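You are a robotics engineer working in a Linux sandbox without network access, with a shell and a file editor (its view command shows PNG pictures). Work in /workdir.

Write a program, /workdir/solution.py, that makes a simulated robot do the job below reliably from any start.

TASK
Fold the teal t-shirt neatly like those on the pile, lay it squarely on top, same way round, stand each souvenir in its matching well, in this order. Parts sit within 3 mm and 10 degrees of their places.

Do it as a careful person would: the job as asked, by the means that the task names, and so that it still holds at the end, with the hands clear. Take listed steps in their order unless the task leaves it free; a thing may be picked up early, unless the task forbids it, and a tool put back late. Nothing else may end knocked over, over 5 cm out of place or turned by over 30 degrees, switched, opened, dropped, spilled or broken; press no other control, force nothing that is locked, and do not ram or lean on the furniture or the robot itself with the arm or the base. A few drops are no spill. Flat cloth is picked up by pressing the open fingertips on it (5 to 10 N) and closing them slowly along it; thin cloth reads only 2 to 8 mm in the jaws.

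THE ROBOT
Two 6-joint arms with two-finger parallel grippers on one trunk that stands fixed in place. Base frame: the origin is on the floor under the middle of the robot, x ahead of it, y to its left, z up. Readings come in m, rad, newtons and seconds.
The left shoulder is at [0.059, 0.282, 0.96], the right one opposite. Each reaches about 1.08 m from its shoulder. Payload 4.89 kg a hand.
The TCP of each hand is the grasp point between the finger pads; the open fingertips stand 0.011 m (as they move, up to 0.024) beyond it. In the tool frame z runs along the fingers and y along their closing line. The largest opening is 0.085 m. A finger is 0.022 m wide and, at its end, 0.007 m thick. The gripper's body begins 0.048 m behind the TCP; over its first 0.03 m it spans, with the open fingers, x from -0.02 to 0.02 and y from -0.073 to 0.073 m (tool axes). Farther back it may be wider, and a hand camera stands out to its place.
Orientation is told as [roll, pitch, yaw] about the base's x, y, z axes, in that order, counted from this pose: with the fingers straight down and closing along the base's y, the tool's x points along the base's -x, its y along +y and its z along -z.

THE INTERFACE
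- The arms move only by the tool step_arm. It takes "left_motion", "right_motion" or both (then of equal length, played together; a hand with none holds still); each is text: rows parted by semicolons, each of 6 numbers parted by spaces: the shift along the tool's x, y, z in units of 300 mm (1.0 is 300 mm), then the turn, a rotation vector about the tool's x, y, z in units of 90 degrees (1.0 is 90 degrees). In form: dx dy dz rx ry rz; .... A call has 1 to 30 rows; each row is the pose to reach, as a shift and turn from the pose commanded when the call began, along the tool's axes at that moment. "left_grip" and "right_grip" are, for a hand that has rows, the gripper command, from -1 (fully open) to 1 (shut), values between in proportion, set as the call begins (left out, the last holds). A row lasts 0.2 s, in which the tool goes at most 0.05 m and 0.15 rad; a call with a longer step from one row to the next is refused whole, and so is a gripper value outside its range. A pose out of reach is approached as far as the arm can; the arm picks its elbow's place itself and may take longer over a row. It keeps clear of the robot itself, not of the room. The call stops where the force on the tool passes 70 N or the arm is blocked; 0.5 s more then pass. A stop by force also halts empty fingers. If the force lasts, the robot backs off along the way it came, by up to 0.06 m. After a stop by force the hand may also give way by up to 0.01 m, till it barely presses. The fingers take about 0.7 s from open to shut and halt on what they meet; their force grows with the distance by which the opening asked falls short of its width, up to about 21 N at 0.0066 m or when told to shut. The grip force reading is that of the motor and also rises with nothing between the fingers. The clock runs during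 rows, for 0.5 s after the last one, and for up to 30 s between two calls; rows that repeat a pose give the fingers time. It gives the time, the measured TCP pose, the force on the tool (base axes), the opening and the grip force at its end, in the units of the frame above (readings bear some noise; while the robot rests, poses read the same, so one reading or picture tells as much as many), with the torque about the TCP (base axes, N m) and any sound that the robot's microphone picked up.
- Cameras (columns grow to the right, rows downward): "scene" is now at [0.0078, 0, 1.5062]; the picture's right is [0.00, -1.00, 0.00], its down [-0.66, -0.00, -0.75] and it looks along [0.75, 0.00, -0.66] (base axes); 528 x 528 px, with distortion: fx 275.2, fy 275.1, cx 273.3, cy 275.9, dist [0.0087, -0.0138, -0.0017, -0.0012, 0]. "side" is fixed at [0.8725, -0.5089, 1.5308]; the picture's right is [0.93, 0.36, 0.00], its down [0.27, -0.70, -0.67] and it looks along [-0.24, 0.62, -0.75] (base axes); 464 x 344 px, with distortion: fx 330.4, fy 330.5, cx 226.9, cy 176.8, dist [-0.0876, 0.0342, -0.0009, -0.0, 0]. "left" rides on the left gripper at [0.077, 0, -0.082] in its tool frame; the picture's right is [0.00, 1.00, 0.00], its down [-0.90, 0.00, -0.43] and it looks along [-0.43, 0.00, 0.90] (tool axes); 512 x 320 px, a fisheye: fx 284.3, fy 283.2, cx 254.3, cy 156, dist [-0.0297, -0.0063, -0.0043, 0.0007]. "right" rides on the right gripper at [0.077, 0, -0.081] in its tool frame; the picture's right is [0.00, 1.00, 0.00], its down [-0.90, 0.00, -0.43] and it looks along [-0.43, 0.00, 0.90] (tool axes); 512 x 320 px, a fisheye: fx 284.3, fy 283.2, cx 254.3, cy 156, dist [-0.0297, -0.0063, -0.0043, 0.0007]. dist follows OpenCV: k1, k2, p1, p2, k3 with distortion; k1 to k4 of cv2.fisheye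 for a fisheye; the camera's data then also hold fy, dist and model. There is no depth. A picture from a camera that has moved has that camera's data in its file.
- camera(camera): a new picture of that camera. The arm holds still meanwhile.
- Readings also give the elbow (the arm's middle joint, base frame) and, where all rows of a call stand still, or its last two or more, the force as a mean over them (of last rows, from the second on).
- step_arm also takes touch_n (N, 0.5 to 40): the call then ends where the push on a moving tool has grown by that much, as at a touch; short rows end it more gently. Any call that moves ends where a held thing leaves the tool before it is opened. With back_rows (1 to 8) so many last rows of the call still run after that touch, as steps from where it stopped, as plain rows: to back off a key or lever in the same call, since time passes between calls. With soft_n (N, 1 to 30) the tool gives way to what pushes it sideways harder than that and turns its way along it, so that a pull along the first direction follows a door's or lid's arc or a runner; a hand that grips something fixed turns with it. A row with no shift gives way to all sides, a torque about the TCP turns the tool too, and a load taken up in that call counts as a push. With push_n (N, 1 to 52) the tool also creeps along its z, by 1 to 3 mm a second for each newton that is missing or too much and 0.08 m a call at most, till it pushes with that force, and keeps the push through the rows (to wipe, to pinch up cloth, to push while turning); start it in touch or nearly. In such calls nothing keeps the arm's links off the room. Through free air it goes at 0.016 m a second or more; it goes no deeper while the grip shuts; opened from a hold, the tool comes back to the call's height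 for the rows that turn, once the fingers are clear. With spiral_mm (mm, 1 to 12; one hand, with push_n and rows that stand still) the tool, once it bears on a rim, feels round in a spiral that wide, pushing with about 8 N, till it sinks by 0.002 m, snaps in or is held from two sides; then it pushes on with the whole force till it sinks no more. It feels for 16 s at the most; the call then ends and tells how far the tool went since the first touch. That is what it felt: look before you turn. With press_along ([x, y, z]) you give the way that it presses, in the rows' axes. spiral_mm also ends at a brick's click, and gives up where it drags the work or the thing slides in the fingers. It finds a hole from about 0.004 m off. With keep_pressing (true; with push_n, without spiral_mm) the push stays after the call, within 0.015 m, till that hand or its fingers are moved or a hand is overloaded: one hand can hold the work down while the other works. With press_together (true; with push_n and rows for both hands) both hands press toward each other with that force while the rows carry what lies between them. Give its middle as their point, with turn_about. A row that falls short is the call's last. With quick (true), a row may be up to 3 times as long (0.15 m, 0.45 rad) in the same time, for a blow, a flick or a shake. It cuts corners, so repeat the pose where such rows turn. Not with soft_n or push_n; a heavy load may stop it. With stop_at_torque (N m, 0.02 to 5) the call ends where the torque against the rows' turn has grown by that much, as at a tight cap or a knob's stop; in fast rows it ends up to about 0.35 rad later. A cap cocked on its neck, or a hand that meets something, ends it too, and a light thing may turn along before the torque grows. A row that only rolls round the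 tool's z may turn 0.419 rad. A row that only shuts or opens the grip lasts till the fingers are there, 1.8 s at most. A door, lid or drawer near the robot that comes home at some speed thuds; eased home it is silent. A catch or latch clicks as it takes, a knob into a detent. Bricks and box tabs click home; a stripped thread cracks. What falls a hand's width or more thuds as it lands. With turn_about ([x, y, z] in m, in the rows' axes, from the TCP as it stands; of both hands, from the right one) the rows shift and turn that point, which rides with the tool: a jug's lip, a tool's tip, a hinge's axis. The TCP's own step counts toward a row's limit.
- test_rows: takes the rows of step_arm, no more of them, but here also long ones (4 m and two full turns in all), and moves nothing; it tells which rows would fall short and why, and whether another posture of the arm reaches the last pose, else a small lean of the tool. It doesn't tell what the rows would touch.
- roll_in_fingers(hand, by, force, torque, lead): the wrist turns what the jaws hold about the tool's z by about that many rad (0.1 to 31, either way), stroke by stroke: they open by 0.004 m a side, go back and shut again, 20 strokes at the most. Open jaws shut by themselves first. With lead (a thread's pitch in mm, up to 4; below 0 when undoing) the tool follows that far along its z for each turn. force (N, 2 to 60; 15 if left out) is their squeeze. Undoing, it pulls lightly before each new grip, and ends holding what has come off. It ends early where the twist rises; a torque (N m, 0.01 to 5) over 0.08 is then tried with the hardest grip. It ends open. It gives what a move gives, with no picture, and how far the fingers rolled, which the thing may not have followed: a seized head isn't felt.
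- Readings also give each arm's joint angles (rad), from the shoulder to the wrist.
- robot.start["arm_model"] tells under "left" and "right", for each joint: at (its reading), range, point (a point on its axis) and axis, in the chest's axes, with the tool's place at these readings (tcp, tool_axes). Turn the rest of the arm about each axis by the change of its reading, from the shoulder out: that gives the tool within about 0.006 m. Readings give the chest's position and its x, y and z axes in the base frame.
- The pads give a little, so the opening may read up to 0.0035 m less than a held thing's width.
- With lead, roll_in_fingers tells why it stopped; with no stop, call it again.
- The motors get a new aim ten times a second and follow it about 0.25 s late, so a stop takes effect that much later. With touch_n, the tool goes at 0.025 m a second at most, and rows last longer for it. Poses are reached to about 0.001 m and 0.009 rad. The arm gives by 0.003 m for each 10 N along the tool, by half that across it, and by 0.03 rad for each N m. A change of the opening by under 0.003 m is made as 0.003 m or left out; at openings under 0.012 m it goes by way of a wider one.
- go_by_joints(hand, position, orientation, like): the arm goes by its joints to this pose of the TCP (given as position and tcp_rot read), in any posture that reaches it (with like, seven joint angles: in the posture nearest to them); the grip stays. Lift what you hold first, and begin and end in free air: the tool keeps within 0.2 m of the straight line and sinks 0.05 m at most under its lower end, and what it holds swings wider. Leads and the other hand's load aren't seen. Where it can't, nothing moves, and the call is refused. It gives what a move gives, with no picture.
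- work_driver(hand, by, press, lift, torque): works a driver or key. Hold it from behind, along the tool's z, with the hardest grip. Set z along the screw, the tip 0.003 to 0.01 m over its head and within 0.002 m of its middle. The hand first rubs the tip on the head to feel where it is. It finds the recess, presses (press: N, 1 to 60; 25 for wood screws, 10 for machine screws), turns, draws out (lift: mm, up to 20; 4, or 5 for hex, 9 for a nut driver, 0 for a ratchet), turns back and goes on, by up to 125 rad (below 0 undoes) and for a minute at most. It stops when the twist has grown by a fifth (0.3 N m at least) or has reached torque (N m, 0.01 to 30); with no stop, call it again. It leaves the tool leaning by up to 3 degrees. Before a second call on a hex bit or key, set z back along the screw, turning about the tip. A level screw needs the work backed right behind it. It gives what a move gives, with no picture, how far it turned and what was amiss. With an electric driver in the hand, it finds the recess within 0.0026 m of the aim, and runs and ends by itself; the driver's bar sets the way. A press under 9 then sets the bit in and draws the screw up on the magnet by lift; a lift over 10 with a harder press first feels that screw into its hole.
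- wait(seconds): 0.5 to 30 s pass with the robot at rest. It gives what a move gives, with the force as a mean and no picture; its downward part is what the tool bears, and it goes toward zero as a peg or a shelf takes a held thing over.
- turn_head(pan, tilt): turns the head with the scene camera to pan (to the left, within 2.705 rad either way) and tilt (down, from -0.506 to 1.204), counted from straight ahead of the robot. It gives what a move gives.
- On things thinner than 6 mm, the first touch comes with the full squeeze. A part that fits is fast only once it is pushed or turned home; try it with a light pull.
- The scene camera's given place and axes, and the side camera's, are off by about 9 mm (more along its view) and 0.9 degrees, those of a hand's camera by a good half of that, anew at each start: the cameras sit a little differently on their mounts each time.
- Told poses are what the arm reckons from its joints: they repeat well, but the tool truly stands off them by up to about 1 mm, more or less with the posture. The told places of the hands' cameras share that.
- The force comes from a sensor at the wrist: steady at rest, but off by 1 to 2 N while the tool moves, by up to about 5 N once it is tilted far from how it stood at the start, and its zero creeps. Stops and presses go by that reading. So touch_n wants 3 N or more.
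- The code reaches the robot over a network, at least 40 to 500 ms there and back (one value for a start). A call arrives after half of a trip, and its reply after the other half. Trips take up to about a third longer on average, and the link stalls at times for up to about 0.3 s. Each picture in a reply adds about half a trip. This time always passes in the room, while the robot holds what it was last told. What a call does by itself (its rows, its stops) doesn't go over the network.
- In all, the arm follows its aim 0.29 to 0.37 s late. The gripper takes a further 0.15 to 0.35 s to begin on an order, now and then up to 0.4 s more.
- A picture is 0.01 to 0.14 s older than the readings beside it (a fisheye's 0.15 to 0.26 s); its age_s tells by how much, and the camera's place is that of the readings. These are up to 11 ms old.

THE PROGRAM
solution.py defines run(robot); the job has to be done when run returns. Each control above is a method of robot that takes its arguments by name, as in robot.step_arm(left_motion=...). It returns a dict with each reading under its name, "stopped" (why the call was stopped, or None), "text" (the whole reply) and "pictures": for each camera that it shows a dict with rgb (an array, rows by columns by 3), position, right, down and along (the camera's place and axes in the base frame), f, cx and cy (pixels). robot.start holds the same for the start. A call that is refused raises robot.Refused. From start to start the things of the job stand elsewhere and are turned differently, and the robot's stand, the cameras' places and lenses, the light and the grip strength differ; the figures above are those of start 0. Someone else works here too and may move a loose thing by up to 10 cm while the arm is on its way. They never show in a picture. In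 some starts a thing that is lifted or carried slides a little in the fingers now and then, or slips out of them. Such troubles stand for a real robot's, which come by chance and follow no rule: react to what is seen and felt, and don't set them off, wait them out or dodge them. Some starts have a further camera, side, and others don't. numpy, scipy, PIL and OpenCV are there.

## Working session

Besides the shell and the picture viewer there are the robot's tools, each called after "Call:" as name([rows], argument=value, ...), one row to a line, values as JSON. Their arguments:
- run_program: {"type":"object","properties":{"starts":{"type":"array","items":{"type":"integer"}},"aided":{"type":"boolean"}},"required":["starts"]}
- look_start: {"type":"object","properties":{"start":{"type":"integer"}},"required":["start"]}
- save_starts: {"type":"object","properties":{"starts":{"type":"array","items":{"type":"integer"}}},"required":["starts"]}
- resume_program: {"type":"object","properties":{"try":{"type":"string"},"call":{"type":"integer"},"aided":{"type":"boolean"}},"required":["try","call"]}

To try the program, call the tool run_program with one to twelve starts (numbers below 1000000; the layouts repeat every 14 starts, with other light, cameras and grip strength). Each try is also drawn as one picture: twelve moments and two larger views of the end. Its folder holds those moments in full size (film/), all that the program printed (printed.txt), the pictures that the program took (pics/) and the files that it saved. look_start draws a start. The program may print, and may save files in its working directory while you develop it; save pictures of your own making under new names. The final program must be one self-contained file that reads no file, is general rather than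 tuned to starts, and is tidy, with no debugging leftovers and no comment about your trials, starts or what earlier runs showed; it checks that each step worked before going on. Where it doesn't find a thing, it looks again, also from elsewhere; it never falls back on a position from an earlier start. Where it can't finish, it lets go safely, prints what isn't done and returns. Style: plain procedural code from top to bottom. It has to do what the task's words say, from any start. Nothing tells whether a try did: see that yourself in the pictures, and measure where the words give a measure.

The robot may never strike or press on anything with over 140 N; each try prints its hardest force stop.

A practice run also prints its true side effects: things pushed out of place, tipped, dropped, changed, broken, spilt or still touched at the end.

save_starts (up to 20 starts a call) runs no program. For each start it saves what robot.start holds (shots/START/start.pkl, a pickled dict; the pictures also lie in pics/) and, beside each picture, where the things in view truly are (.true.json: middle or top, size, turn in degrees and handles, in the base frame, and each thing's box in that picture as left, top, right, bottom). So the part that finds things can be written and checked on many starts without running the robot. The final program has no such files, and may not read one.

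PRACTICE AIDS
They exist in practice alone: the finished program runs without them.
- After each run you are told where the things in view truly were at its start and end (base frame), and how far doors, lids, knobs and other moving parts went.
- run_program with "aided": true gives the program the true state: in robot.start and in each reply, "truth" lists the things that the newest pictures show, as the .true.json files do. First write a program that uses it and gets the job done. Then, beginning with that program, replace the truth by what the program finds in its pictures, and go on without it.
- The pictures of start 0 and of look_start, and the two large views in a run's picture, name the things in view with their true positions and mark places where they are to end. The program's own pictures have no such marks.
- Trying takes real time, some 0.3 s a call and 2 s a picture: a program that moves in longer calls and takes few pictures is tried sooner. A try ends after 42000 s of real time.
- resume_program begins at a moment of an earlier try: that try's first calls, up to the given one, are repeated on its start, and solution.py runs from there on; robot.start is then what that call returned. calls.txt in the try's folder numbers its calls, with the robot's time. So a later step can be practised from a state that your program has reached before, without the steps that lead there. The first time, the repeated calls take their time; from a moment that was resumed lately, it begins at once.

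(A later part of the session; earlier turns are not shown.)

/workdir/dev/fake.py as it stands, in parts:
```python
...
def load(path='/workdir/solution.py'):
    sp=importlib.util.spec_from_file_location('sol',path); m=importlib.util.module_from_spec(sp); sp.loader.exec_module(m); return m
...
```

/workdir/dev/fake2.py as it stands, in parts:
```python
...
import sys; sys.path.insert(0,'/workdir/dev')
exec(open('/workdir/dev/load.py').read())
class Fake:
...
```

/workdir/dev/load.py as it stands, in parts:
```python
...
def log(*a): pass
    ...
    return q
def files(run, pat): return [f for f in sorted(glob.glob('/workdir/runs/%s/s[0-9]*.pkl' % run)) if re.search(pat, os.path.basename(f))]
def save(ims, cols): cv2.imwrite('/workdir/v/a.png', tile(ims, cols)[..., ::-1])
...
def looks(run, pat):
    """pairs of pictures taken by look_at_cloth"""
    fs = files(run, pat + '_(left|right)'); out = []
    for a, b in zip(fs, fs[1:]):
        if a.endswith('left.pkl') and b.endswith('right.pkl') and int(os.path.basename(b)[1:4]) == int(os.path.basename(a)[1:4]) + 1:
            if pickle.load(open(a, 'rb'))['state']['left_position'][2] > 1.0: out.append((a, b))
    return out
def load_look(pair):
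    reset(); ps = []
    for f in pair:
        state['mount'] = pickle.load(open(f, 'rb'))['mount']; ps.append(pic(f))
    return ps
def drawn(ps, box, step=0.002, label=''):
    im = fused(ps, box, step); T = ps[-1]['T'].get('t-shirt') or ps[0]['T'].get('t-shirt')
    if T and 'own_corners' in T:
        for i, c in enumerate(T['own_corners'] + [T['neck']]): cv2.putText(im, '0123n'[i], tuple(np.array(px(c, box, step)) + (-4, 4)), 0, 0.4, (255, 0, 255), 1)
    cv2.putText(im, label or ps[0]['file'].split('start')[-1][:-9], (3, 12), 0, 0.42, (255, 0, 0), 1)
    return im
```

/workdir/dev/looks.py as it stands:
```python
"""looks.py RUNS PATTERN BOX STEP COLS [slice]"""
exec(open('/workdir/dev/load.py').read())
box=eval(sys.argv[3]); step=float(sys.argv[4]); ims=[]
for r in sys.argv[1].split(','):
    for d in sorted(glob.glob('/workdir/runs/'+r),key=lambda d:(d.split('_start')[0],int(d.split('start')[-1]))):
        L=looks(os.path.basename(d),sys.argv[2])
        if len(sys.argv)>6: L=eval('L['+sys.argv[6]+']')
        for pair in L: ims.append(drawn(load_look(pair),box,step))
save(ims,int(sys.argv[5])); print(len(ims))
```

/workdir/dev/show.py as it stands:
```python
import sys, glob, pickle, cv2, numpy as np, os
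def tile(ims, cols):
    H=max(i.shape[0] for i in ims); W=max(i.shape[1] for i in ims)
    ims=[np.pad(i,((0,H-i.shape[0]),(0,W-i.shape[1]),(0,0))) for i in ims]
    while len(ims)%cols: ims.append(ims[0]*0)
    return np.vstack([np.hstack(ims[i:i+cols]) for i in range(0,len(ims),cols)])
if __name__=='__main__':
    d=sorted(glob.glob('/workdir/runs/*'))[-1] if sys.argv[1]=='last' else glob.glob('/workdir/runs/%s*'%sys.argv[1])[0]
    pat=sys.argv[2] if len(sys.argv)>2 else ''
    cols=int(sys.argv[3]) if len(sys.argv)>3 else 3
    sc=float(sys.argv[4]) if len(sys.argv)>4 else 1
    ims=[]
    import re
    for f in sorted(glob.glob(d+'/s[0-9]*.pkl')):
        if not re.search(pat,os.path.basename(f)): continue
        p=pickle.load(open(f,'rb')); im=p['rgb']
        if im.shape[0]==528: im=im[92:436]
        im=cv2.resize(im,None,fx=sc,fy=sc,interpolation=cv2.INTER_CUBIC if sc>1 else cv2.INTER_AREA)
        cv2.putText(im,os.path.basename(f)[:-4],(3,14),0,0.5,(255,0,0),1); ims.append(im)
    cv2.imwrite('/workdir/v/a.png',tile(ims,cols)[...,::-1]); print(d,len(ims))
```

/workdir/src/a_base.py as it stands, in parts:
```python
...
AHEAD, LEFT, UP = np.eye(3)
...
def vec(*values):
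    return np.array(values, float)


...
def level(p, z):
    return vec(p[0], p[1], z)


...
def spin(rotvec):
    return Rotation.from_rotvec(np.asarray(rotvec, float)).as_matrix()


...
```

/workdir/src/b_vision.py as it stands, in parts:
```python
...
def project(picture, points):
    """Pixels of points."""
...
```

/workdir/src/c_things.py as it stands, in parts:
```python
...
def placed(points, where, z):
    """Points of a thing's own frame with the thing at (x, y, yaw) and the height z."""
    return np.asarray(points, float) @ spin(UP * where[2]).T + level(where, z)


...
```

View /workdir/v/a.png

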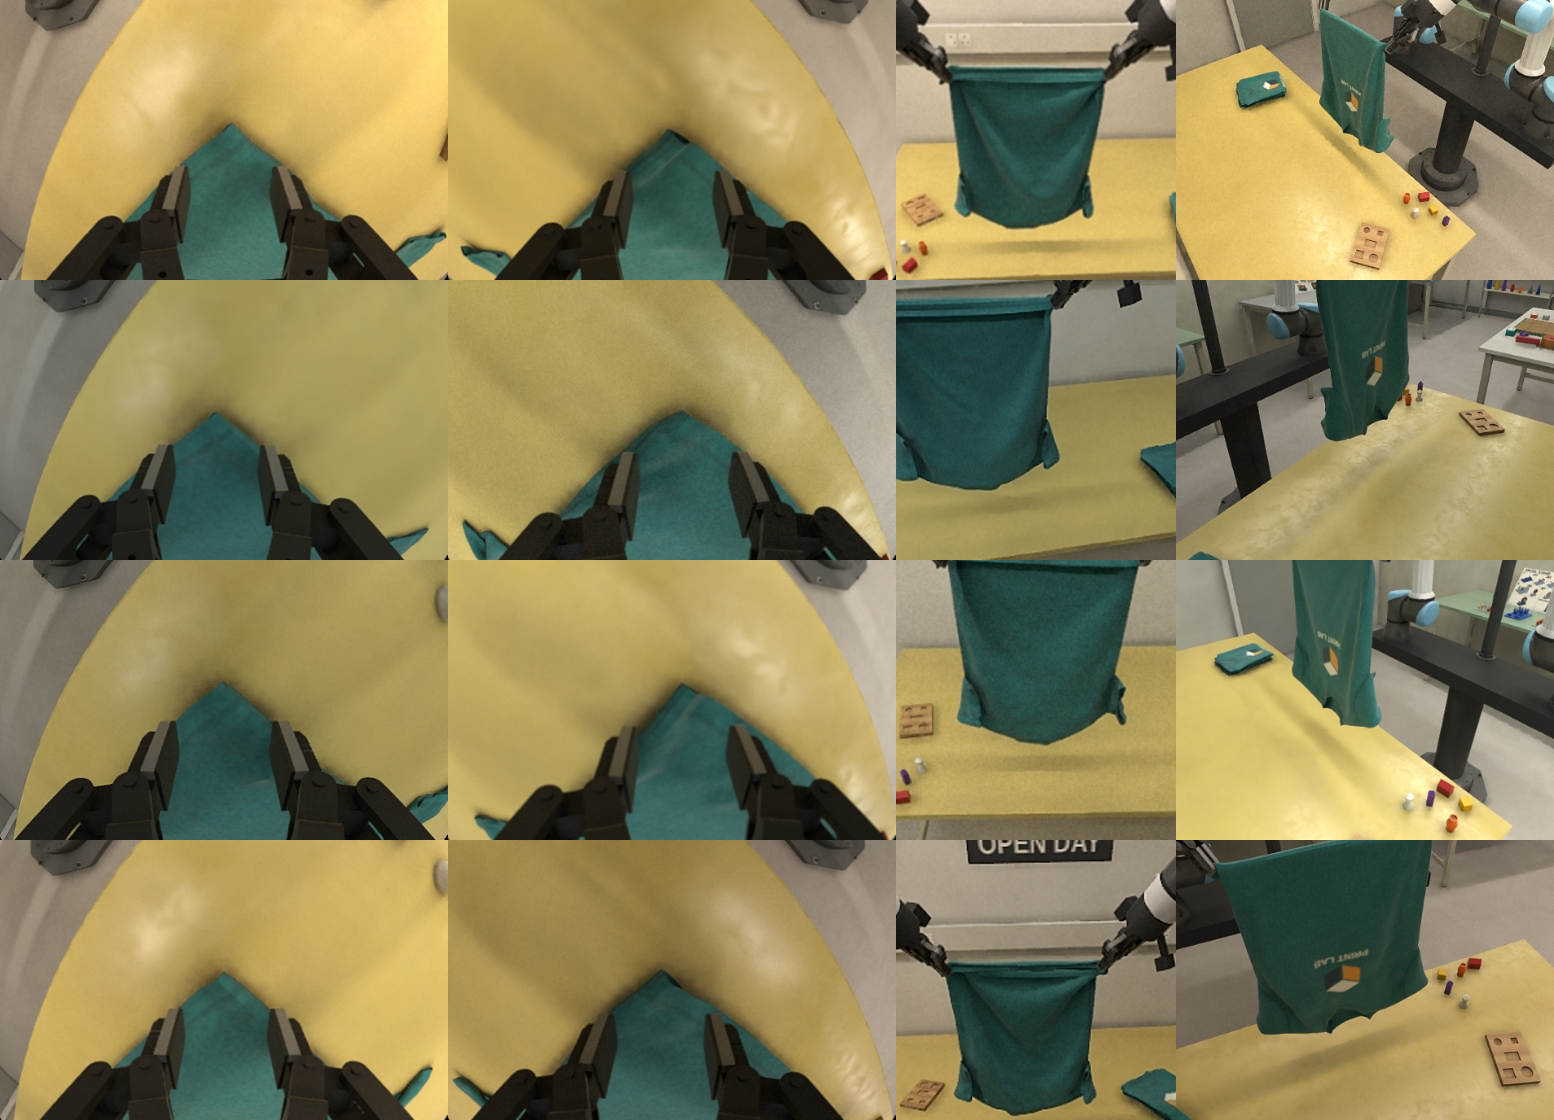

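```bash
cd /workdir; cat src/e_pile.py; for k in 2 3 4 5 7 8 9 10 11; do echo "== $k"; sed -n '/== fetch/,/== lay/p' runs/014_start$k/log.txt | grep -v "pile fit" | cut -c1-150; done; sed -n '/== lay/,$p' runs/014_start11/log.txt | cut -c1-250 | tail -14
```

```text
# ---------------------------------------------------------------- the pile

# A folded shirt from its fold to its collar and across. The pile's yaw is the way that the collars point.
FOLDED, PILE_TOP = (0.244, 0.215), TABLE + 0.041
FOLDED_OUTLINE = ((0.108, 0), (0.108, 0.087), (0.083, 0.102), (0, 0.103), (-0.102, 0.092), (-0.112, 0))


def find_pile(picture, top):
    """The pile's (x, y, yaw) or None, and whether all of it is in view. The print shows on top, toward the fold."""
    cloth = teal(picture)
    shape = [(x, side * y, z) for x, y in FOLDED_OUTLINE for side in (-1, 1) for z in (0.02, top - TABLE - 0.01)]
    along, across = np.mgrid[-0.08:0.08:0.003, -0.07:0.07:0.003]
    for patch in blobs(morph(cloth, cv2.MORPH_OPEN, 5), 2500)[:3]:
        misfit, where = fit_silhouette(picture, patch, shape, TABLE, np.arange(8) * np.pi / 4)
        printed = 1 - sample(cloth, project(picture, placed(np.stack([along, across, 0 * along], -1), where, top - 0.01)))
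        log('pile fit', misfit, vec(*where), printed.mean(), at_border(patch))  #D
        if misfit < (0.0055 if top == PILE_TOP else 0.012) and printed.mean() > 0.05:
            quarters = np.round(bearing([(printed * along).sum(), (printed * across).sum()]) / (np.pi / 2))
            yaw = wrap(where[2] + (quarters + 2) * np.pi / 2)
            return vec(*fit_silhouette(picture, patch, shape, TABLE, [yaw])[1]), not at_border(patch)
    return None, False


def look_at_pile(top=PILE_TOP):
    """Measure the pile from above its last known place, or else look for it along the table."""
    places = [state.get('pile', (0.82, -0.6)), (0.75, -0.7), (0.8, -0.35), (0.9, -0.6), (0.8, -0.1)]
    make_way('right')
    for place in places:
        for _ in range(3):
            travel({'right': looking_at('right', level(place, top), 0.4, aside=0.38)}, 0.95, {'right': WIDE}, settle=2)
            where, whole = find_pile(photo('right'), top)
            if where is None:
                break
            state['pile'] = where
            compare('pile')  #D
            if whole and dist(where, place) < 0.07:
                return where
            place = where
    raise Setback('cannot find the pile')


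def drag_pile(goal):
    """Draw the bare pile toward (x, y, yaw) under the right hand's open fingertips."""
    start = state['pile']
    turn = wrap(goal[2] - start[2])
    yaw = outward('right', start) - 0.5 * turn
    tilt = max(least_tilt('right', level(p, PILE_TOP), yaw + a, 0.01) or 0 for p, a in ((start, 0), (goal, turn)))
    first, last = (tips_at(level(p, PILE_TOP + 0.011 * np.sin(tilt)), down(yaw + a, tilt), WIDE)
                   for p, a in ((start, 0), (goal, turn)))
    travel({'right': (first[0] + UP * 0.012, first[1])}, 0.86, {'right': WIDE})
    if not move({'right': (first[0] - UP * 0.012, first[1])}, 0.025, touch_n=5):
        rise = measured('right')[0][2] - first[0][2]
        log('drag', start, goal, 'rise', rise, force('right'))  #D
        move({'right': (last[0] + UP * rise, last[1])}, 0.12, 0.4, push_n=6, press_along=list(first[1].T @ -UP))
        log('dragged', measured('right')[0] - last[0], force('right'))  #D
        state['pile'] = goal
    move({'right': raised('right', aim('right'), 0.83)})


def shove(face, length, turn, slack):
    """Tool poses that push the pile from behind along its own heading `face`, turning it on the way; or None.

    Two open fingertips bear on the lowest shirt, off the middle when they are to turn it.
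    """
    here, half = state['pile'], FOLDED[face % 2] / 2 - slack
    yaw, aside = here[2] + face * np.pi / 2, -0.05 * np.sign(turn) * (abs(turn) > 0.07)
    for lean, flip in product((0.45, 0.35, 0.25, 0.15), (0, np.pi)):
        poses, middle = [], level(here, TABLE + 0.005 + 0.011 * np.sin(lean))
        for k, back in enumerate([0.03] + [0] * 5):
            share = max(k - 1, 0) / 4
            middle = middle + heading(yaw + turn * (share - 0.125)) * length / 4 * (k > 1)
            way = yaw + turn * share
            tip = middle - heading(way) * (half + back + 0.011 * np.cos(lean)) + heading(way + np.pi / 2) * aside
            poses.append(tips_at(tip, down(way + flip, lean * np.cos(flip)), WIDE))
        if all(reachable('right', p + UP * 0.02, axes) for p, axes in poses):
            return poses
    return None


def push_pile(goal, top):
    """Push the pile to (x, y, yaw) by its sides, without touching what lies on it."""
    slack = np.zeros(4)
    for _ in range(10):
        here = state['pile']
        turn = wrap(goal[2] - here[2])
        left = [(goal - here)[:2] @ heading(goal[2] + face * np.pi / 2)[:2] for face in range(4)]
        faces = [face for face in (1, 3, 0, 2) if left[face] > (0.04 if abs(turn) > 0.07 else 0.01)]
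        for face in faces or [int(np.argmax(left))] * int(abs(turn) > 0.07):
            length = min(max(left[face], 0.04), 0.3 * abs(turn)) if abs(turn) > 0.07 else left[face]
            length -= 0.012 * (length > 0.05 and abs(turn) <= 0.07 and slack[face] == 0)
            poses = shove(face, length, np.clip(turn, -length / 0.3, length / 0.3), slack[face])
            if poses:
                break
        else:
            break
        log('shove', face, length, turn, slack, 'left', np.array(left))  #D
        travel({'right': poses[0]}, 0.87, {'right': WIDE})
        move({'right': poses[1:]}, 0.1, 0.4)
        log('shoved', force('right'))  #D
        move({'right': backed(aim('right'), 0.03)})
        way = heading(here[2] + face * np.pi / 2 + np.clip(turn, -length / 0.3, length / 0.3) / 2)
        state['pile'] = here + way * length
        short = length - (look_at_pile(top) - here)[:2] @ way[:2]
        slack[face] += np.clip(short, -0.015, 0.015) if abs(turn) <= 0.07 else 0
    return dist(state['pile'], goal) < 0.03 and abs(wrap(goal[2] - state['pile'][2])) < 0.2
== 2
[316.6|4284] == fetch
[324.9|4305]   see pile [0.8467, -0.6138, 0.4458] err [-2.3, 1.2] 0.5 tilt 0
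[329.5|4321]    !! False stopped in row 5 (right hand): the force on the tool changed by as much as was asked; the  []
[329.5|4321] drag [0.8467, -0.6138, 0.4458] [0.7127, -0.2714, 0.2708] rise -0.0006 [-0.9, -1.0, -0.1]
[333.7|4352] dragged [0.0009, -0.0007, -0.0045] [0.5, -3.4, 5.4]
[337.8|4379]   see pile [0.7166, -0.3042, 0.2849] err [-3.4, -0.2] 0.3 tilt 0
[337.8|4379] staged [-0.0034, -0.0142, -0.0151]
[337.8|4379] == lay
== 3
[282.1|3896] == fetch
[288.6|3916]   see pile [0.7809, -0.6165, 0.1497] err [-0.1, -2.5] 0.6 tilt 0
[292.5|3931]    !! False stopped in row 5 (right hand): the force on the tool changed by as much as was asked; the  []
[292.5|3931] drag [0.7809, -0.6165, 0.1497] [0.7163, -0.2703, 0.1497] rise -0.0015 [0.0, 0.1, 0.2]
[296.3|3962] dragged [0.0004, -0.0013, -0.0047] [0.0, -4.1, 6.7]
[299.5|3981]   see pile [0.7211, -0.2963, 0.1076] err [0.1, -3.3] -0.8 tilt 0
[299.5|3981] staged [0.0011, -0.0063, -0.0421]
[299.5|3981] == lay
== 4
[298.9|3433] == fetch
[304.1|3452]   see pile [0.8559, -0.5759, 0.119] err [-3.1, -3.9] -1.2 tilt 0
[307.6|3468]    !! False stopped in row 5 (right hand): the force on the tool changed by as much as was asked; the  []
[307.6|3468] drag [0.8559, -0.5759, 0.119] [0.7114, -0.2719, 0.119] rise -0.0036 [-0.8, -0.1, 2.9]
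[311.3|3495] dragged [-0.0002, -0.0011, -0.0047] [0.9, -3.5, 5.0]
[314.2|3512]   see pile [0.7163, -0.2803, 0.1144] err [-3.7, -3.3] -0.4 tilt 0
[314.2|3512] staged [-0.0037, 0.0097, -0.0046]
[314.2|3512] == lay
== 5
[295.4|4231] == fetch
[301.5|4250]   see pile [0.8575, -0.6384, 0.2954] err [-3.5, -1.4] -1.1 tilt 0
[305.3|4265]    !! False stopped in row 5 (right hand): the force on the tool changed by as much as was asked; the  []
[305.3|4265] drag [0.8575, -0.6384, 0.2954] [0.7127, -0.2714, 0.2954] rise -0.0002 [0.4, -0.8, 0.1]
[309.5|4301] dragged [0.0001, -0.0014, -0.0037] [1.4, -3.5, 6.1]
[315.8|4326]    off right 0.0071 0.0104 [0.0, -0.3, 0.2]
[320.6|4345]    off right 0.006 0.0145 [0.7, 0.3, 0.4]
[323.7|4357] Traceback (most recent call last):
  File "solution.py", line 1552, in run
    try: job()
         ~~~^^
  File "solution.py", line 1593, in job
    tag('fetch'); fetch_pile()
                  ~~~~~~~~~~^^
  File "solution.py", line 1462, in fetch_pile
    where = look_at_pile()
  File "solution.py", line 1065, in look_at_pile
    raise Setback('cannot find the pile')
<run_path>.Setback: cannot find the pile

== 7
[281.8|4256] == fetch
[287.5|4277]   see pile [0.7495, -0.7371, 0.1715] err [-2.5, -4.1] -0.2 tilt 0
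[289.6|4285]   see pile [0.747, -0.7373, 0.1714] err [-5.0, -4.3] -0.2 tilt 0
[293.0|4298]    !! False stopped in row 5 (right hand): the force on the tool changed by as much as was asked; the  []
[293.0|4298] drag [0.747, -0.7373, 0.1714] [0.7188, -0.27, 0.1714] rise 0.0001 [0.4, -0.1, -0.7]
[297.8|4336] dragged [0.0013, -0.001, -0.0044] [0.4, -3.3, 7.7]
[301.3|4354]   see pile [0.7246, -0.296, 0.1527] err [-3.4, -6.0] -1.3 tilt 0
[301.3|4354] staged [0.0046, -0.006, -0.0187]
[301.3|4354] == lay
== 8
[227.3|3400] == fetch
[232.9|3420]   see pile [0.7478, -0.5318, 0.1843] err [2.8, -2.8] -2.4 tilt 0
[234.5|3425]   see pile [0.7448, -0.5304, 0.215] err [-0.2, -1.4] -0.7 tilt 0
[237.9|3439]    !! False stopped in row 5 (right hand): the force on the tool changed by as much as was asked; the  []
[237.9|3439] drag [0.7448, -0.5304, 0.215] [0.7179, -0.2701, 0.215] rise 0.0002 [0.0, -0.5, -0.3]
[240.8|3463] dragged [-0.0, -0.0001, -0.0035] [1.0, -3.3, 4.5]
[243.9|3484]   see pile [0.7205, -0.3021, 0.2156] err [-0.5, -1.1] -0.6 tilt 0
[243.9|3484] staged [0.0005, -0.0121, 0.0007]
[243.9|3484] == lay
== 9
[283.6|3884] == fetch
[290.5|3906]   see pile [0.8538, -0.4914, 0.5537] err [-0.2, -3.4] -0.3 tilt 0
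[292.6|3914]   see pile [0.8543, -0.491, 0.5769] err [0.3, -3.0] 1.1 tilt 0
[296.8|3928]    !! False stopped in row 5 (right hand): the force on the tool changed by as much as was asked; the  []
[296.8|3928] drag [0.8543, -0.491, 0.5769] [0.7089, -0.2734, 0.2446] rise -0.001 [-0.6, 0.1, 0.8]
[299.9|3956] dragged [-0.0002, -0.0009, -0.0039] [1.4, -2.5, 4.8]
[303.3|3976]   see pile [0.7131, -0.2941, 0.258] err [0.1, -2.1] -0.2 tilt 0
[303.3|3976] staged [-0.0069, -0.0041, -0.042]
[303.3|3976] == lay
== 10
[255.8|3436] == fetch
[261.9|3455]   see pile [0.873, -0.6197, 0.2122] err [-1.0, -0.7] 0.2 tilt 0
[265.4|3468]    !! False stopped in row 5 (right hand): the force on the tool changed by as much as was asked; the  []
[265.4|3468] drag [0.873, -0.6197, 0.2122] [0.7116, -0.2719, 0.2122] rise 0.0001 [0.1, -0.2, -0.2]
[269.6|3501] dragged [0.001, -0.0005, -0.0041] [1.5, -3.2, 6.1]
[272.7|3520]   see pile [0.7204, -0.302, 0.0468] err [-2.6, 0.0] -0.3 tilt 0
[272.7|3520] staged [0.0004, -0.012, -0.1654]
[276.3|3532]    !! False stopped in row 4 (right hand): the force on the tool changed by as much as was asked; the  []
[276.3|3532] drag [0.7204, -0.302, 0.0468] [0.7193, -0.27, 0.2453] rise -0.0002 [-0.1, -0.1, -0.6]
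[277.7|3542] dragged [0.0004, -0.0009, -0.003] [-0.1, -2.5, 3.2]
[280.8|3559]   see pile [0.7223, -0.2877, 0.1443] err [-2.7, -0.7] -0.7 tilt 0
[280.8|3559] staged [0.0023, 0.0023, -0.0679]
[280.8|3559] == lay
== 11
[309.1|3764] == fetch
[315.2|3782]   see pile [0.8095, -0.7074, 0.214] err [-2.5, -0.4] -0.7 tilt 0
[317.1|3790]   see pile [0.8084, -0.708, 0.2115] err [-3.6, -1.0] -0.9 tilt 0
[320.8|3805]    !! False stopped in row 5 (right hand): the force on the tool changed by as much as was asked; the  []
[320.8|3805] drag [0.8084, -0.708, 0.2115] [0.7159, -0.2704, 0.2115] rise -0.0005 [-0.6, 0.4, 0.4]
[325.4|3847] dragged [0.0004, -0.0001, -0.0046] [-0.3, -2.8, 6.7]
[329.0|3865]   see pile [0.6663, 0.0403, 3.0195] err [-60.7, 336.3] -23.0 tilt 0
[335.6|3888]    off right 0.0079 0.0113 [-1.2, 0.0, 0.2]
[338.3|3898]   see pile [0.6674, 0.0443, 3.1824] err [-59.6, 340.3] -13.7 tilt 0
[340.9|3907]   see pile [0.6655, 0.0444, 3.088] err [-61.5, 340.4] -19.1 tilt 0
[340.9|3907] staged [-0.0545, 0.3344, 2.8766]
[353.9|4003]    off right 0.0076 0.0152 [-0.3, 0.2, 0.0]
[356.6|4015]   see pile [0.6677, 0.0443, 3.1811] err [-59.3, 340.3] -13.7 tilt 0
[360.2|4027]   see pile [0.6656, 0.0442, 3.0863] err [-61.4, 340.2] -19.2 tilt 0
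[360.2|4027] staged [-0.0544, 0.3342, 2.8749]
[369.4|4124]   see pile [0.666, 0.0436, 3.085] err [-61.0, 339.6] -19.2 tilt 0
[369.4|4124] staged [-0.054, 0.3336, 2.8736]
[369.4|4124] == lay
[388.6|5171] Traceback (most recent call last):
  File "solution.py", line 1552, in run
    try: job()
         ~~~^^
  File "solution.py", line 1594, in job
    tag('lay'); lay_on_pile(points)
                ~~~~~~~~~~~^^^^^^^^
  File "solution.py", line 1491, in lay_on_pile
    haul([over_pile(0.0, 0.27, 0.7), over_pile(far + 0.02, 0.27, 1.1)], 0.15, settle=3)
    ~~~~^^^^^^^^^^^^^^^^^^^^^^^^^^^^^^^^^^^^^^^^^^^^^^^^^^^^^^^^^^^^^^^^^^^^^^^^^^^^^^^
  File "solution.py", line 1248, in haul
    raise Setback('the arms were held up')
<run_path>.Setback: the arms were held up
```

```bash
cd /workdir; python3 dev/looks.py '014_start[24],014_start10' 'sides|half' '(0.52,1.08,-0.3,0.28)' 0.0011 3
```

```text
9
```

View /workdir/v/a.png

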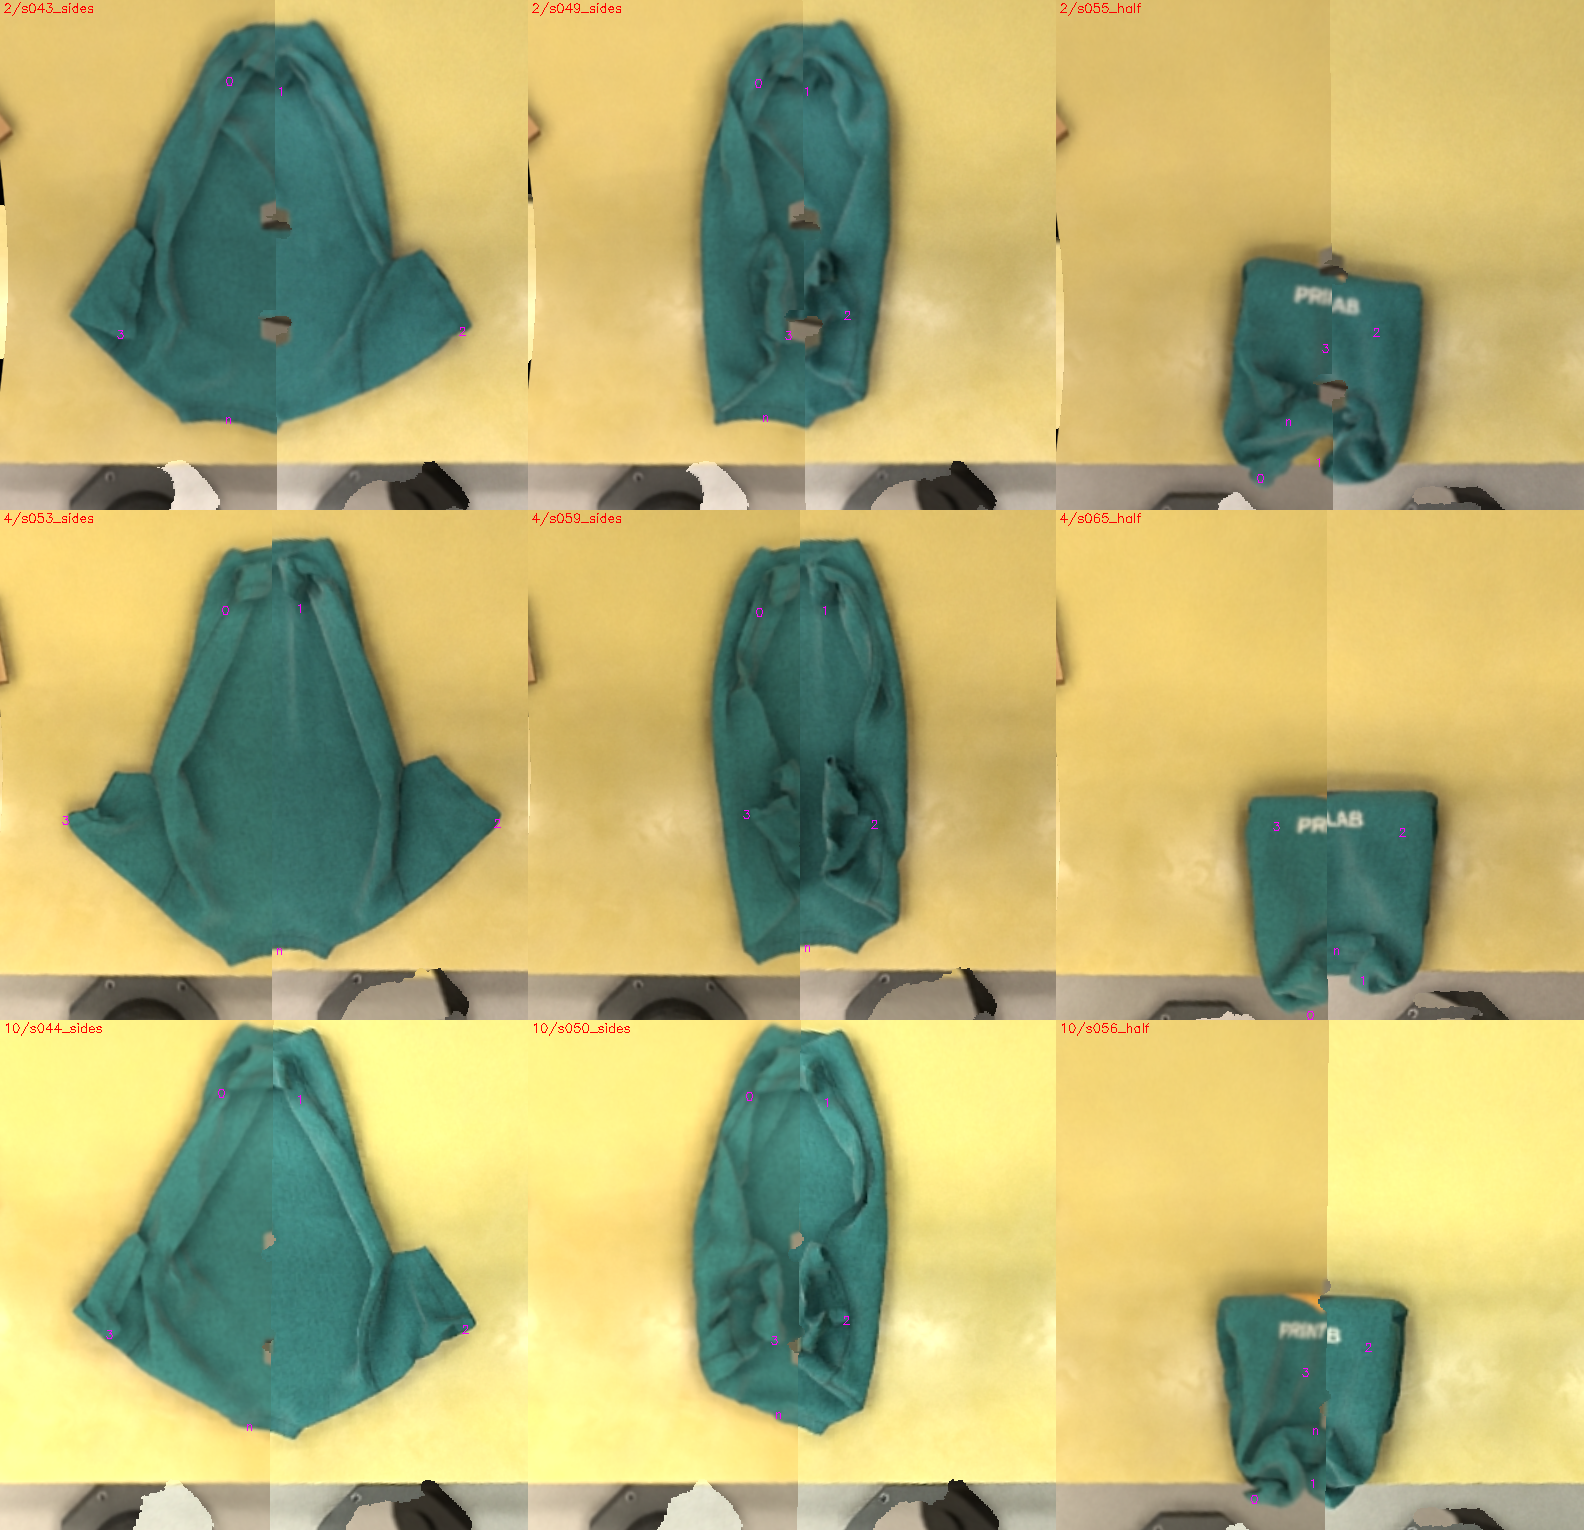

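```bash
cd /workdir; cat > dev/onpile.py <<'E'
"""onpile.py RUNS [pattern]: final top views in the pile's frame with the pile's rectangle"""
exec(open('/workdir/dev/load.py').read())
ims=[]
for r in sys.argv[1].split(','):
  for d in sorted(glob.glob('/workdir/runs/'+r),key=lambda d:(d.split('_start')[0],int(d.split('start')[-1]))):
    run=os.path.basename(d); fs=files(run,(sys.argv[2] if len(sys.argv)>2 else 'result')+'_right')
    if not fs: continue
    L=[l for l in open(d+'/log.txt') if 'see pile' in l]
    before=[l for l in open(d+'/log.txt').read().split('== lay')[0].split('\n') if 'see pile' in l][-1]
    w=np.array(eval(re.search(r'pile (\[.*?\])',before).group(1))); m=re.search(r'err (\[.*?\]) (\S+)',before)
    if m: w=w-np.r_[np.array(eval(m.group(1)))/1000,np.radians(float(m.group(2)))]
    p=load_look([fs[0]])[0]; step=0.001
    a,b=np.mgrid[0.19:-0.19:-step,0.17:-0.17:-step]
    uv=project(p,placed(np.stack([a,b,0*a],-1),w,0.79)).astype(np.float32)
    im=np.clip(cv2.remap(p['rgb'],uv[...,0],uv[...,1],cv2.INTER_CUBIC)*1.25,0,255).astype(np.uint8)
    P=lambda x,y:(int((0.17-y)/step),int((0.19-x)/step))
    cv2.rectangle(im,P(0.122,0.1075),P(-0.122,-0.1075),(255,255,255),1); cv2.rectangle(im,P(0.137,0.1225),P(-0.137,-0.1225),(255,0,0),1)
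    T=p['T'].get('t-shirt'); out=[]
    if T:
        for i,c in enumerate(T['own_corners']+[T['neck']]):
            q=spin(-UP*w[2])@(np.array(c)-level(w,0)); out.append(q.round(3).tolist()); cv2.putText(im,'0123n'[i],tuple(np.array(P(*q[:2]))+(-4,4)),0,0.45,(255,0,255),1)
        print(run,'h0',out[0],'h1',out[1],'n',out[4],'top',T['top_z'])
    cv2.putText(im,run,(3,12),0,0.45,(255,0,0),1); ims.append(im)
save(ims,4)
E
python3 dev/onpile.py '014_start*'
python3 - <<'E'
import re,glob,numpy as np,json
array=np.array
for k in range(12):
    t=open('/workdir/runs/014_start%d/log.txt'%k).read()
    v=lambda n:[eval(l[l.index('{'):]) for l in t.split('\n') if 'view '+n in l]
    s='%2d '%k
    if v('laid'): L=v('laid')[0]; H=v('taut')[-1]; s+='hang neck %s laid neck %s hem y %.3f x %.3f '%(H['neck'],L['neck'][:2],(L['own_corners'][0][1]+L['own_corners'][1][1])/2,(L['own_corners'][0][0]+L['own_corners'][1][0])/2)
    h=[l for l in t.split('\n') if '] half' in l]
    if h:
        sp=eval(h[0][h[0].index('{'):]); x=(sp['left'][0]+sp['right'][0])/2; s+='len %s spot %.3f '%(h[0].split('length ')[1][:6],x)
        p=[l for l in t.split('\n') if '] packet' in l]
        if p: f=eval(re.search(r'packet (\[.*?\])',p[0]).group(1)); n=v('packet')[0]['neck']; s+='fold-mid %.3f fold-neck %.3f size %s'%(f[0]-(x-0.213),f[0]-n[0],p[0].split('] ')[-1])
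    print(s)
for k in range(14):
    for f in glob.glob('/workdir/shots/%d/pics/*scene*.true.json'%k)+glob.glob('/workdir/shots/%d/pics/*side*.true.json'%k):
        T=json.load(open(f)); T=T if isinstance(T,list) else T.get('things',T)
        P=[(t['centre'],t.get('yaw')) for t in T if 'folded' in t['name']]
        if P: print(k,P); break
E
```

```text
014_start2 h0 [0.127, 0.107, 0.781] h1 [0.137, -0.08, 0.771] n [0.044, 0.032, 0.787] top 0.817
014_start3 h0 [0.121, 0.136, 0.742] h1 [0.104, -0.078, 0.783] n [0.038, 0.007, 0.787] top 0.816
014_start4 h0 [0.118, 0.101, 0.79] h1 [0.124, -0.08, 0.79] n [0.043, -0.0, 0.787] top 0.815
014_start7 h0 [0.145, 0.15, 0.745] h1 [0.109, -0.083, 0.781] n [0.042, 0.028, 0.788] top 0.82
014_start8 h0 [0.113, 0.108, 0.781] h1 [0.097, -0.14, 0.748] n [0.066, 0.058, 0.797] top 0.823
014_start9 h0 [0.089, 0.103, 0.752] h1 [0.116, -0.148, 0.748] n [0.056, -0.009, 0.791] top 0.813
014_start10 h0 [0.138, 0.084, 0.775] h1 [0.133, -0.046, 0.785] n [0.039, -0.004, 0.791] top 0.822
 0 hang neck [0.71, 0.008, 0.832] laid neck [0.624, 0.017] hem y -0.022 x 1.019 
 1 
 2 hang neck [0.714, 0.021, 0.836] laid neck [0.604, 0.024] hem y -0.022 x 1.000 len 0.4295 spot 1.024 fold-mid -0.030 fold-neck 0.165 size 0.2262 0.2005
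 3 hang neck [0.716, -0.008, 0.837] laid neck [0.61, 0.005] hem y -0.020 x 1.001 len 0.4298 spot 1.012 fold-mid -0.046 fold-neck 0.153 size 0.1865 0.24
 4 hang neck [0.708, -0.02, 0.823] laid neck [0.582, -0.025] hem y -0.019 x 0.991 len 0.4448 spot 1.016 fold-mid -0.041 fold-neck 0.167 size 0.218 0.198
 5 hang neck [0.717, 0.002, 0.838] laid neck [0.629, 0.015] hem y -0.022 x 1.014 len 0.4347 spot 1.040 
 6 hang neck [0.719, 0.019, 0.837] laid neck [0.639, 0.025] hem y -0.020 x 1.019 
 7 hang neck [0.715, -0.007, 0.84] laid neck [0.631, 0.0] hem y -0.024 x 1.021 len 0.4345 spot 1.046 fold-mid -0.067 fold-neck 0.157 size 0.21 0.25
 8 hang neck [0.705, 0.026, 0.846] laid neck [0.612, 0.022] hem y -0.020 x 1.001 len 0.4283 spot 1.026 fold-mid -0.043 fold-neck 0.170 size 0.216 0.1965
 9 hang neck [0.715, -0.006, 0.832] laid neck [0.629, -0.009] hem y -0.020 x 1.021 len 0.4267 spot 1.032 fold-mid -0.034 fold-neck 0.169 size 0.2432 0.2193
10 hang neck [0.714, 0.006, 0.84] laid neck [0.621, 0.002] hem y -0.018 x 1.010 len 0.4282 spot 1.040 fold-mid -0.057 fold-neck 0.142 size 0.218 0.194
11 hang neck [0.706, 0.015, 0.835] laid neck [0.613, 0.03] hem y -0.019 x 1.007 len 0.4258 spot 1.024 fold-mid -0.054 fold-neck 0.160 size 0.1982 0.2243
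8 [([0.745, -0.529, 0.771], -77.0), ([0.758, -0.528, 0.75], -80.0)]
9 [([0.854, -0.488, 0.771], -58.0)]
11 [([0.812, -0.707, 0.771], -77.0)]
```

View /workdir/v/a.png

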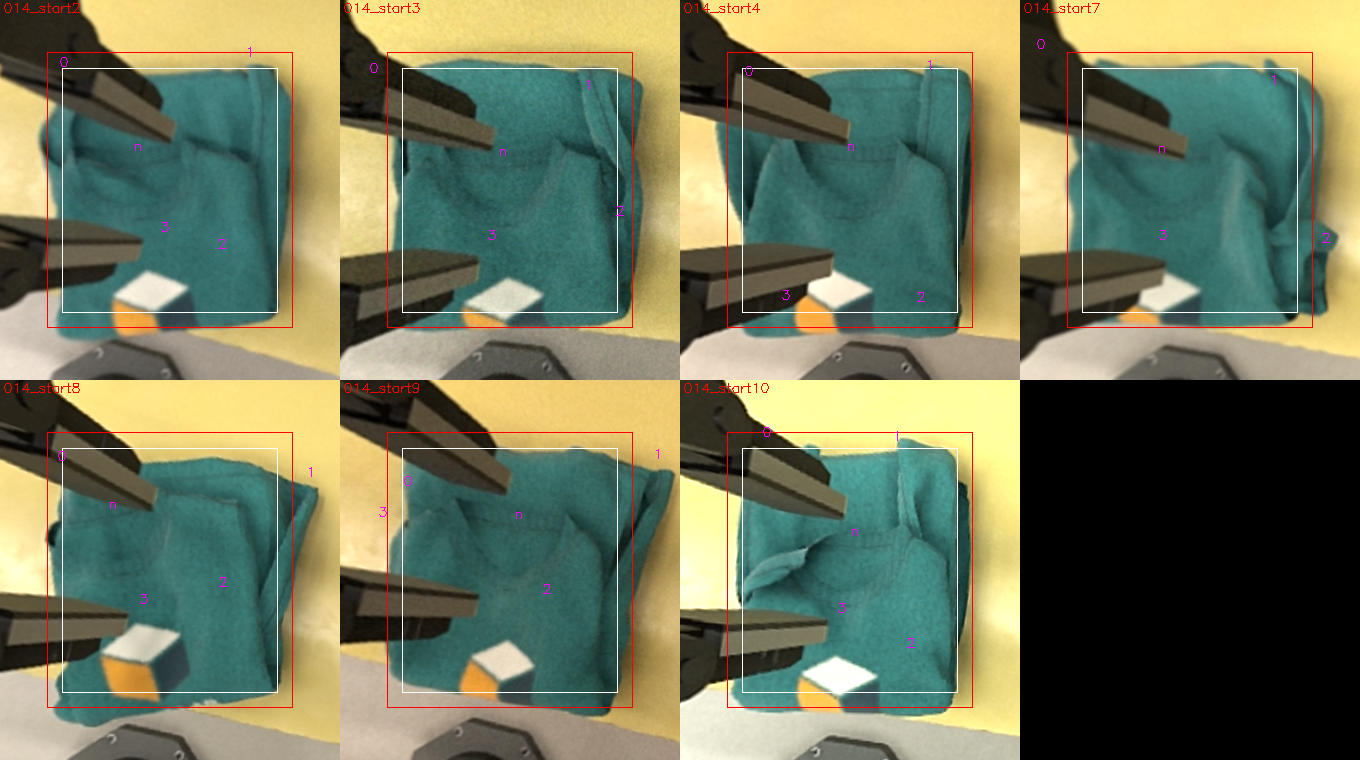

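```bash
cd /workdir; python3 - <<'E'
exec(open('/workdir/dev/load.py').read())
ims=[]; box=(0.55,1.1,-0.36,0.32)
for k in range(12):
    pair=looks('014_start%d'%k,'spread')[0]; ims.append(drawn(load_look(pair),box,0.002))
for k,n in ((2,0),(4,1),(8,0),(11,2)):
    f=files('014_start%d'%k,'fetch_right')[n]; p=load_look([f])[0]
    T=[t for t in p['truth'] if 'folded' in t['name']]; t=max(T,key=lambda t:t['centre'][2]); w=vec(*t['centre'][:2],np.radians(t['yaw']+90)); step=0.00125
    a,b=np.mgrid[0.17:-0.17:-step,0.21:-0.21:-step]
    uv=project(p,placed(np.stack([a,b,0*a],-1),w,0.772)).astype(np.float32)
    im=np.clip(cv2.remap(p['rgb'],uv[...,0],uv[...,1],cv2.INTER_CUBIC)*1.25,0,255).astype(np.uint8)
    P=lambda x,y:(int((0.21-y)/step),int((0.17-x)/step)); cv2.rectangle(im,P(0.122,0.1075),P(-0.122,-0.1075),(255,255,255),1); ims.append(im); print(T)
save(ims,4)
E
grep -n "def looking_at" -A16 src/d_carry.py; grep -n "def backed" -A4 src/*.py; grep -n "def make_way" -A12 src/d_carry.py; grep -n "def teal" -A8 src/*.py; grep -n "def top_view" -A14 src/b_vision.py; cat dev/fake2.py
```

```text
[{'name': 'folded teal t-shirt', 'centre': [0.849, -0.615, 0.771], 'size': [0.215, 0.244, 0.021], 'yaw': -65.0, 'tilt': 0, 'foot_top_z': [0.761, 0.781]}, {'name': 'folded teal t-shirt', 'centre': [0.862, -0.617, 0.75], 'size': [0.215, 0.244, 0.021], 'yaw': -68.0, 'tilt': 0, 'foot_top_z': [0.738, 0.762]}]
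[{'name': 'folded teal t-shirt', 'centre': [0.72, -0.277, 0.771], 'size': [0.215, 0.244, 0.021], 'yaw': -83.0, 'tilt': 0, 'foot_top_z': [0.761, 0.781]}, {'name': 'folded teal t-shirt', 'centre': [0.734, -0.279, 0.75], 'size': [0.215, 0.244, 0.021], 'yaw': -85.0, 'tilt': 0, 'foot_top_z': [0.738, 0.762]}]
[{'name': 'folded teal t-shirt', 'centre': [0.745, -0.529, 0.771], 'size': [0.215, 0.244, 0.021], 'yaw': -77.0, 'tilt': 0, 'foot_top_z': [0.761, 0.781]}, {'name': 'folded teal t-shirt', 'centre': [0.758, -0.528, 0.75], 'size': [0.215, 0.244, 0.021], 'yaw': -80.0, 'tilt': 0, 'foot_top_z': [0.738, 0.762]}]
[{'name': 'folded teal t-shirt', 'centre': [0.727, -0.296, 0.771], 'size': [0.215, 0.244, 0.021], 'yaw': -74.0, 'tilt': 0, 'foot_top_z': [0.761, 0.781]}, {'name': 'folded teal t-shirt', 'centre': [0.757, -0.378, 0.75], 'size': [0.215, 0.244, 0.021], 'yaw': -77.0, 'tilt': 0, 'foot_top_z': [0.738, 0.762]}]
25:def looking_at(hand, point, height, yaw=None, aside=0.3):
26-    """The steepest pose from which a hand's camera, so high over a point, sees it clear of the fingers."""
27-    yaw = outward(hand, point) if yaw is None else yaw
28-    for lean in np.arange(0.2, 1.2, 0.05):
29-        axes = down(yaw, lean - aside)
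30-        pose = point + (UP - heading(yaw) * np.tan(lean)) * height - axes @ vec(0.077, 0, -0.082), axes
31-        if reachable(hand, *pose):
32-            break
33-    return pose
34-
35-
36-def survey(names):
37-    """Look from one place after another till the named souvenirs, or the stand, have been seen."""
38-    missing = list(names)
39-    for x, y in VIEWPOINTS:
40-        picture = view_from(x, y)
41-        for name in list(missing):
src/d_carry.py:116:def backed(pose, length=0.065):
src/d_carry.py-117-    """The pose drawn back along the fingers."""
src/d_carry.py-118-    return pose[0] - pose[1][:, 2] * length, pose[1]
src/d_carry.py-119-
src/d_carry.py-120-
8:def make_way(hand):
9-    """Send the other hand to its rest."""
10-    other = OTHER[hand]
11-    if np.linalg.norm(aim(other)[0] - rest_pose(other)[0]) > 0.05:
12-        travel({other: rest_pose(other)}, 0.9)
13-
14-
15-def view_from(x, y):
16-    """A picture of the table from a hand above this place."""
17-    hand = 'left' if y > -0.1 else 'right'
18-    make_way(hand)
19-    spot = vec(x, y, 1.0)
20-    yaw = 0.5 * outward(hand, spot)
src/c_things.py:102:def teal(picture):
src/c_things.py-103-    """Where the picture shows the shirts' colour."""
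src/c_things.py-104-    r, g, b = cv2.split(cv2.GaussianBlur(picture['rgb'].astype(np.float32), (0, 0), 0.7))
src/c_things.py-105-    return (r < 0.72 * g - 1) & (r < 0.66 * b + 3) & (b > 0.72 * g) & (picture['blue'] < 0.62 - 0.1 * picture['red']) & (g > 14)
src/c_things.py-106-
src/c_things.py-107-
src/c_things.py-108-def masks_of(picture, name):
src/c_things.py-109-    """Where the picture shows a souvenir's colour; for the white pawn at several levels, to part it from glare."""
src/c_things.py-110-    red, blue, light = picture['red'], picture['blue'], picture['light']
"""Kinematic stand-in: checks rows and reach of the cloth moves."""
import sys; sys.path.insert(0,'/workdir/dev')
exec(open('/workdir/dev/load.py').read())
class Fake:
    class Refused(Exception): pass
    def __init__(s):
        s.pose={h:rest_pose(h) for h in HANDS}; s.r={'t':0.0,'stopped':None,'text':''}; s.bad=[]
        for h in HANDS: s.r[h+'_grip_width']=0.085; s.r[h+'_gripper_force']=0
        s.sync()
    def sync(s):
        for h in HANDS:
            p,R=s.pose[h]; s.r[h+'_position']=list(p); s.r[h+'_tcp_rot']=list(Rotation.from_matrix(R@FINGERS_DOWN).as_euler('xyz'))
            w=s.r[h+'_grip_width']; low=(p+R[:,2]*tip_depth(w))[2]-0.011*abs(R[2,0])-abs(R[2,1])*(w/2+0.004)
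            s.r[h+'_force']=[0,0,max(0,TABLE+0.002-low)*3300]
            if low<TABLE-0.005: s.bad.append((s.r['t'],h,'deep',round(low,4)))
    def step_arm(s,**kw):
        s.r=dict(s.r); way={}
        for h in HANDS:
            if h+'_motion' not in kw: continue
            rows=np.array([[float(x) for x in row.split()] for row in kw[h+'_motion'].split(';')]); n=len(rows); assert n<=30
            p0,R0=last=s.pose[h]; k=3 if kw.get('quick') else 1; way[h]=[]
            for row in rows:
                p=p0+R0@row[:3]*0.3; R=R0@spin(row[3:]*np.pi/2)
                assert np.linalg.norm(p-last[0])<=0.0501*k and angle_between(last[1],R)<=0.1501*k,(h,row)
                last=(p,R); way[h].append(last)
                if not reachable(h,p,R,0.8135): s.bad.append((round(s.r['t'],1),DEV['tag'],h,np.round(p,3).tolist(),np.round(posture(h,p,R),3).tolist()))
            s.pose[h]=last
            if h+'_grip' in kw: s.r[h+'_grip_width']=max(0.003,(1-kw[h+'_grip'])/2*0.085)
        for i in range(n):
            P={h:(way[h][i] if h in way else s.pose[h]) for h in HANDS}
            H={h:P[h][0]+np.vstack([hand_hull(s.r[h+'_grip_width']),[(x,y,z) for x in(-.04,0,.04) for y in (-.04,0,.04) for z in (-.1,-.14,-.18,-.24)]])@P[h][1].T for h in HANDS}
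            d=np.linalg.norm(H['left'][:,None]-H['right'][None],axis=2).min()
            if d<0.025: s.bad.append((round(s.r['t'],1),DEV['tag'],'close',round(d,3)))
        s.r['t']+=n*0.2+0.7; s.sync(); return s.r
DEV={'tag':''}
def tag(t): DEV['tag']=t; print('%.0f'%state['reading']['t'],t,end=' | ')
def views(t): pass
def true_corner(p): pass
def check_reply(*a): pass
def photo(c): return None
def poly(P):
    im=np.zeros((700,700),np.uint8); cv2.fillPoly(im,[np.round((np.array(P)-[0.3,-0.7])/0.002).astype(np.int32)],1)
    return np.c_[np.argwhere(im)[:,::-1]*0.002+[0.3,-0.7],np.zeros(int(im.sum()))]
shape=[None]
def cloth_points(p,box=WORK_AREA,z=0):
    P=poly(shape[0]); return P[(P[:,0]>box[0])&(P[:,0]<box[1])&(P[:,1]>box[2])&(P[:,1]<box[3])]
_release=release
def release(*a):
    if nxt: shape[0]=nxt.pop(0)
    _release(*a)
for near,tip,yaw in ((0.545,(0.87,-0.06),0.0),(0.6,(0.72,-0.28),0.3),(0.6,(0.87,-0.28),0.0)):
    R=Fake(); state.update(robot=R,reading=R.r,near=near,aim=dict(R.pose)); M=MIDDLE
    shape[0]=[tip,(tip[0]+0.1,tip[1]-0.1),(tip[0]-0.1,tip[1]-0.1)]
    nxt=[[(0.83,0.26),(0.88,0),(0.84,-0.25),(0.72,0)],[(near+.42,0.28),(near+.42,-0.3),(near+0.24,-0.18),(near+0.12,-0.19),(near+0.2,0.1)],[(near+.42,0.15),(near+.42,-0.19),(near+0.07,-0.18),(near+0.07,0.14)]]
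    tag('hem'); w=take_hem()
    tag('foldhem'); fold_hem(0.31); e=min(near+.47,1.035)+0.01
    shape[0]=[(e,M+.1),(e,M-.1),(e-.25,M-.175),(e-.3,M-.22),(e-.42,M-.2),(e-.48,M),(e-.42,M+.2),(e-.3,M+.22),(e-.25,M+.175)]
    nxt=[[(e,M+.1),(e,M-.1),(e-.48,M-.105),(e-.48,M+.105)]]
    tag('sides'); P=fold_sides()
    tag('half'); fold_half(P)
    shape[0]=[(e-.24,M+.107),(e-.24,M-.107),(e-.48,M-.107),(e-.48,M+.107)]
    P=cloth_points(look_at_cloth(0.72)); state['pile']=vec(0.725,-0.29,yaw)
    tag('lay'); lay_on_pile(P); tag('result'); look_at_cloth(0.72,-0.25); tag('end'); print()
    seen=set()
    for b in R.bad:
        if b[:3] not in seen: print('  ',b)
        seen.add(b[:3])
```

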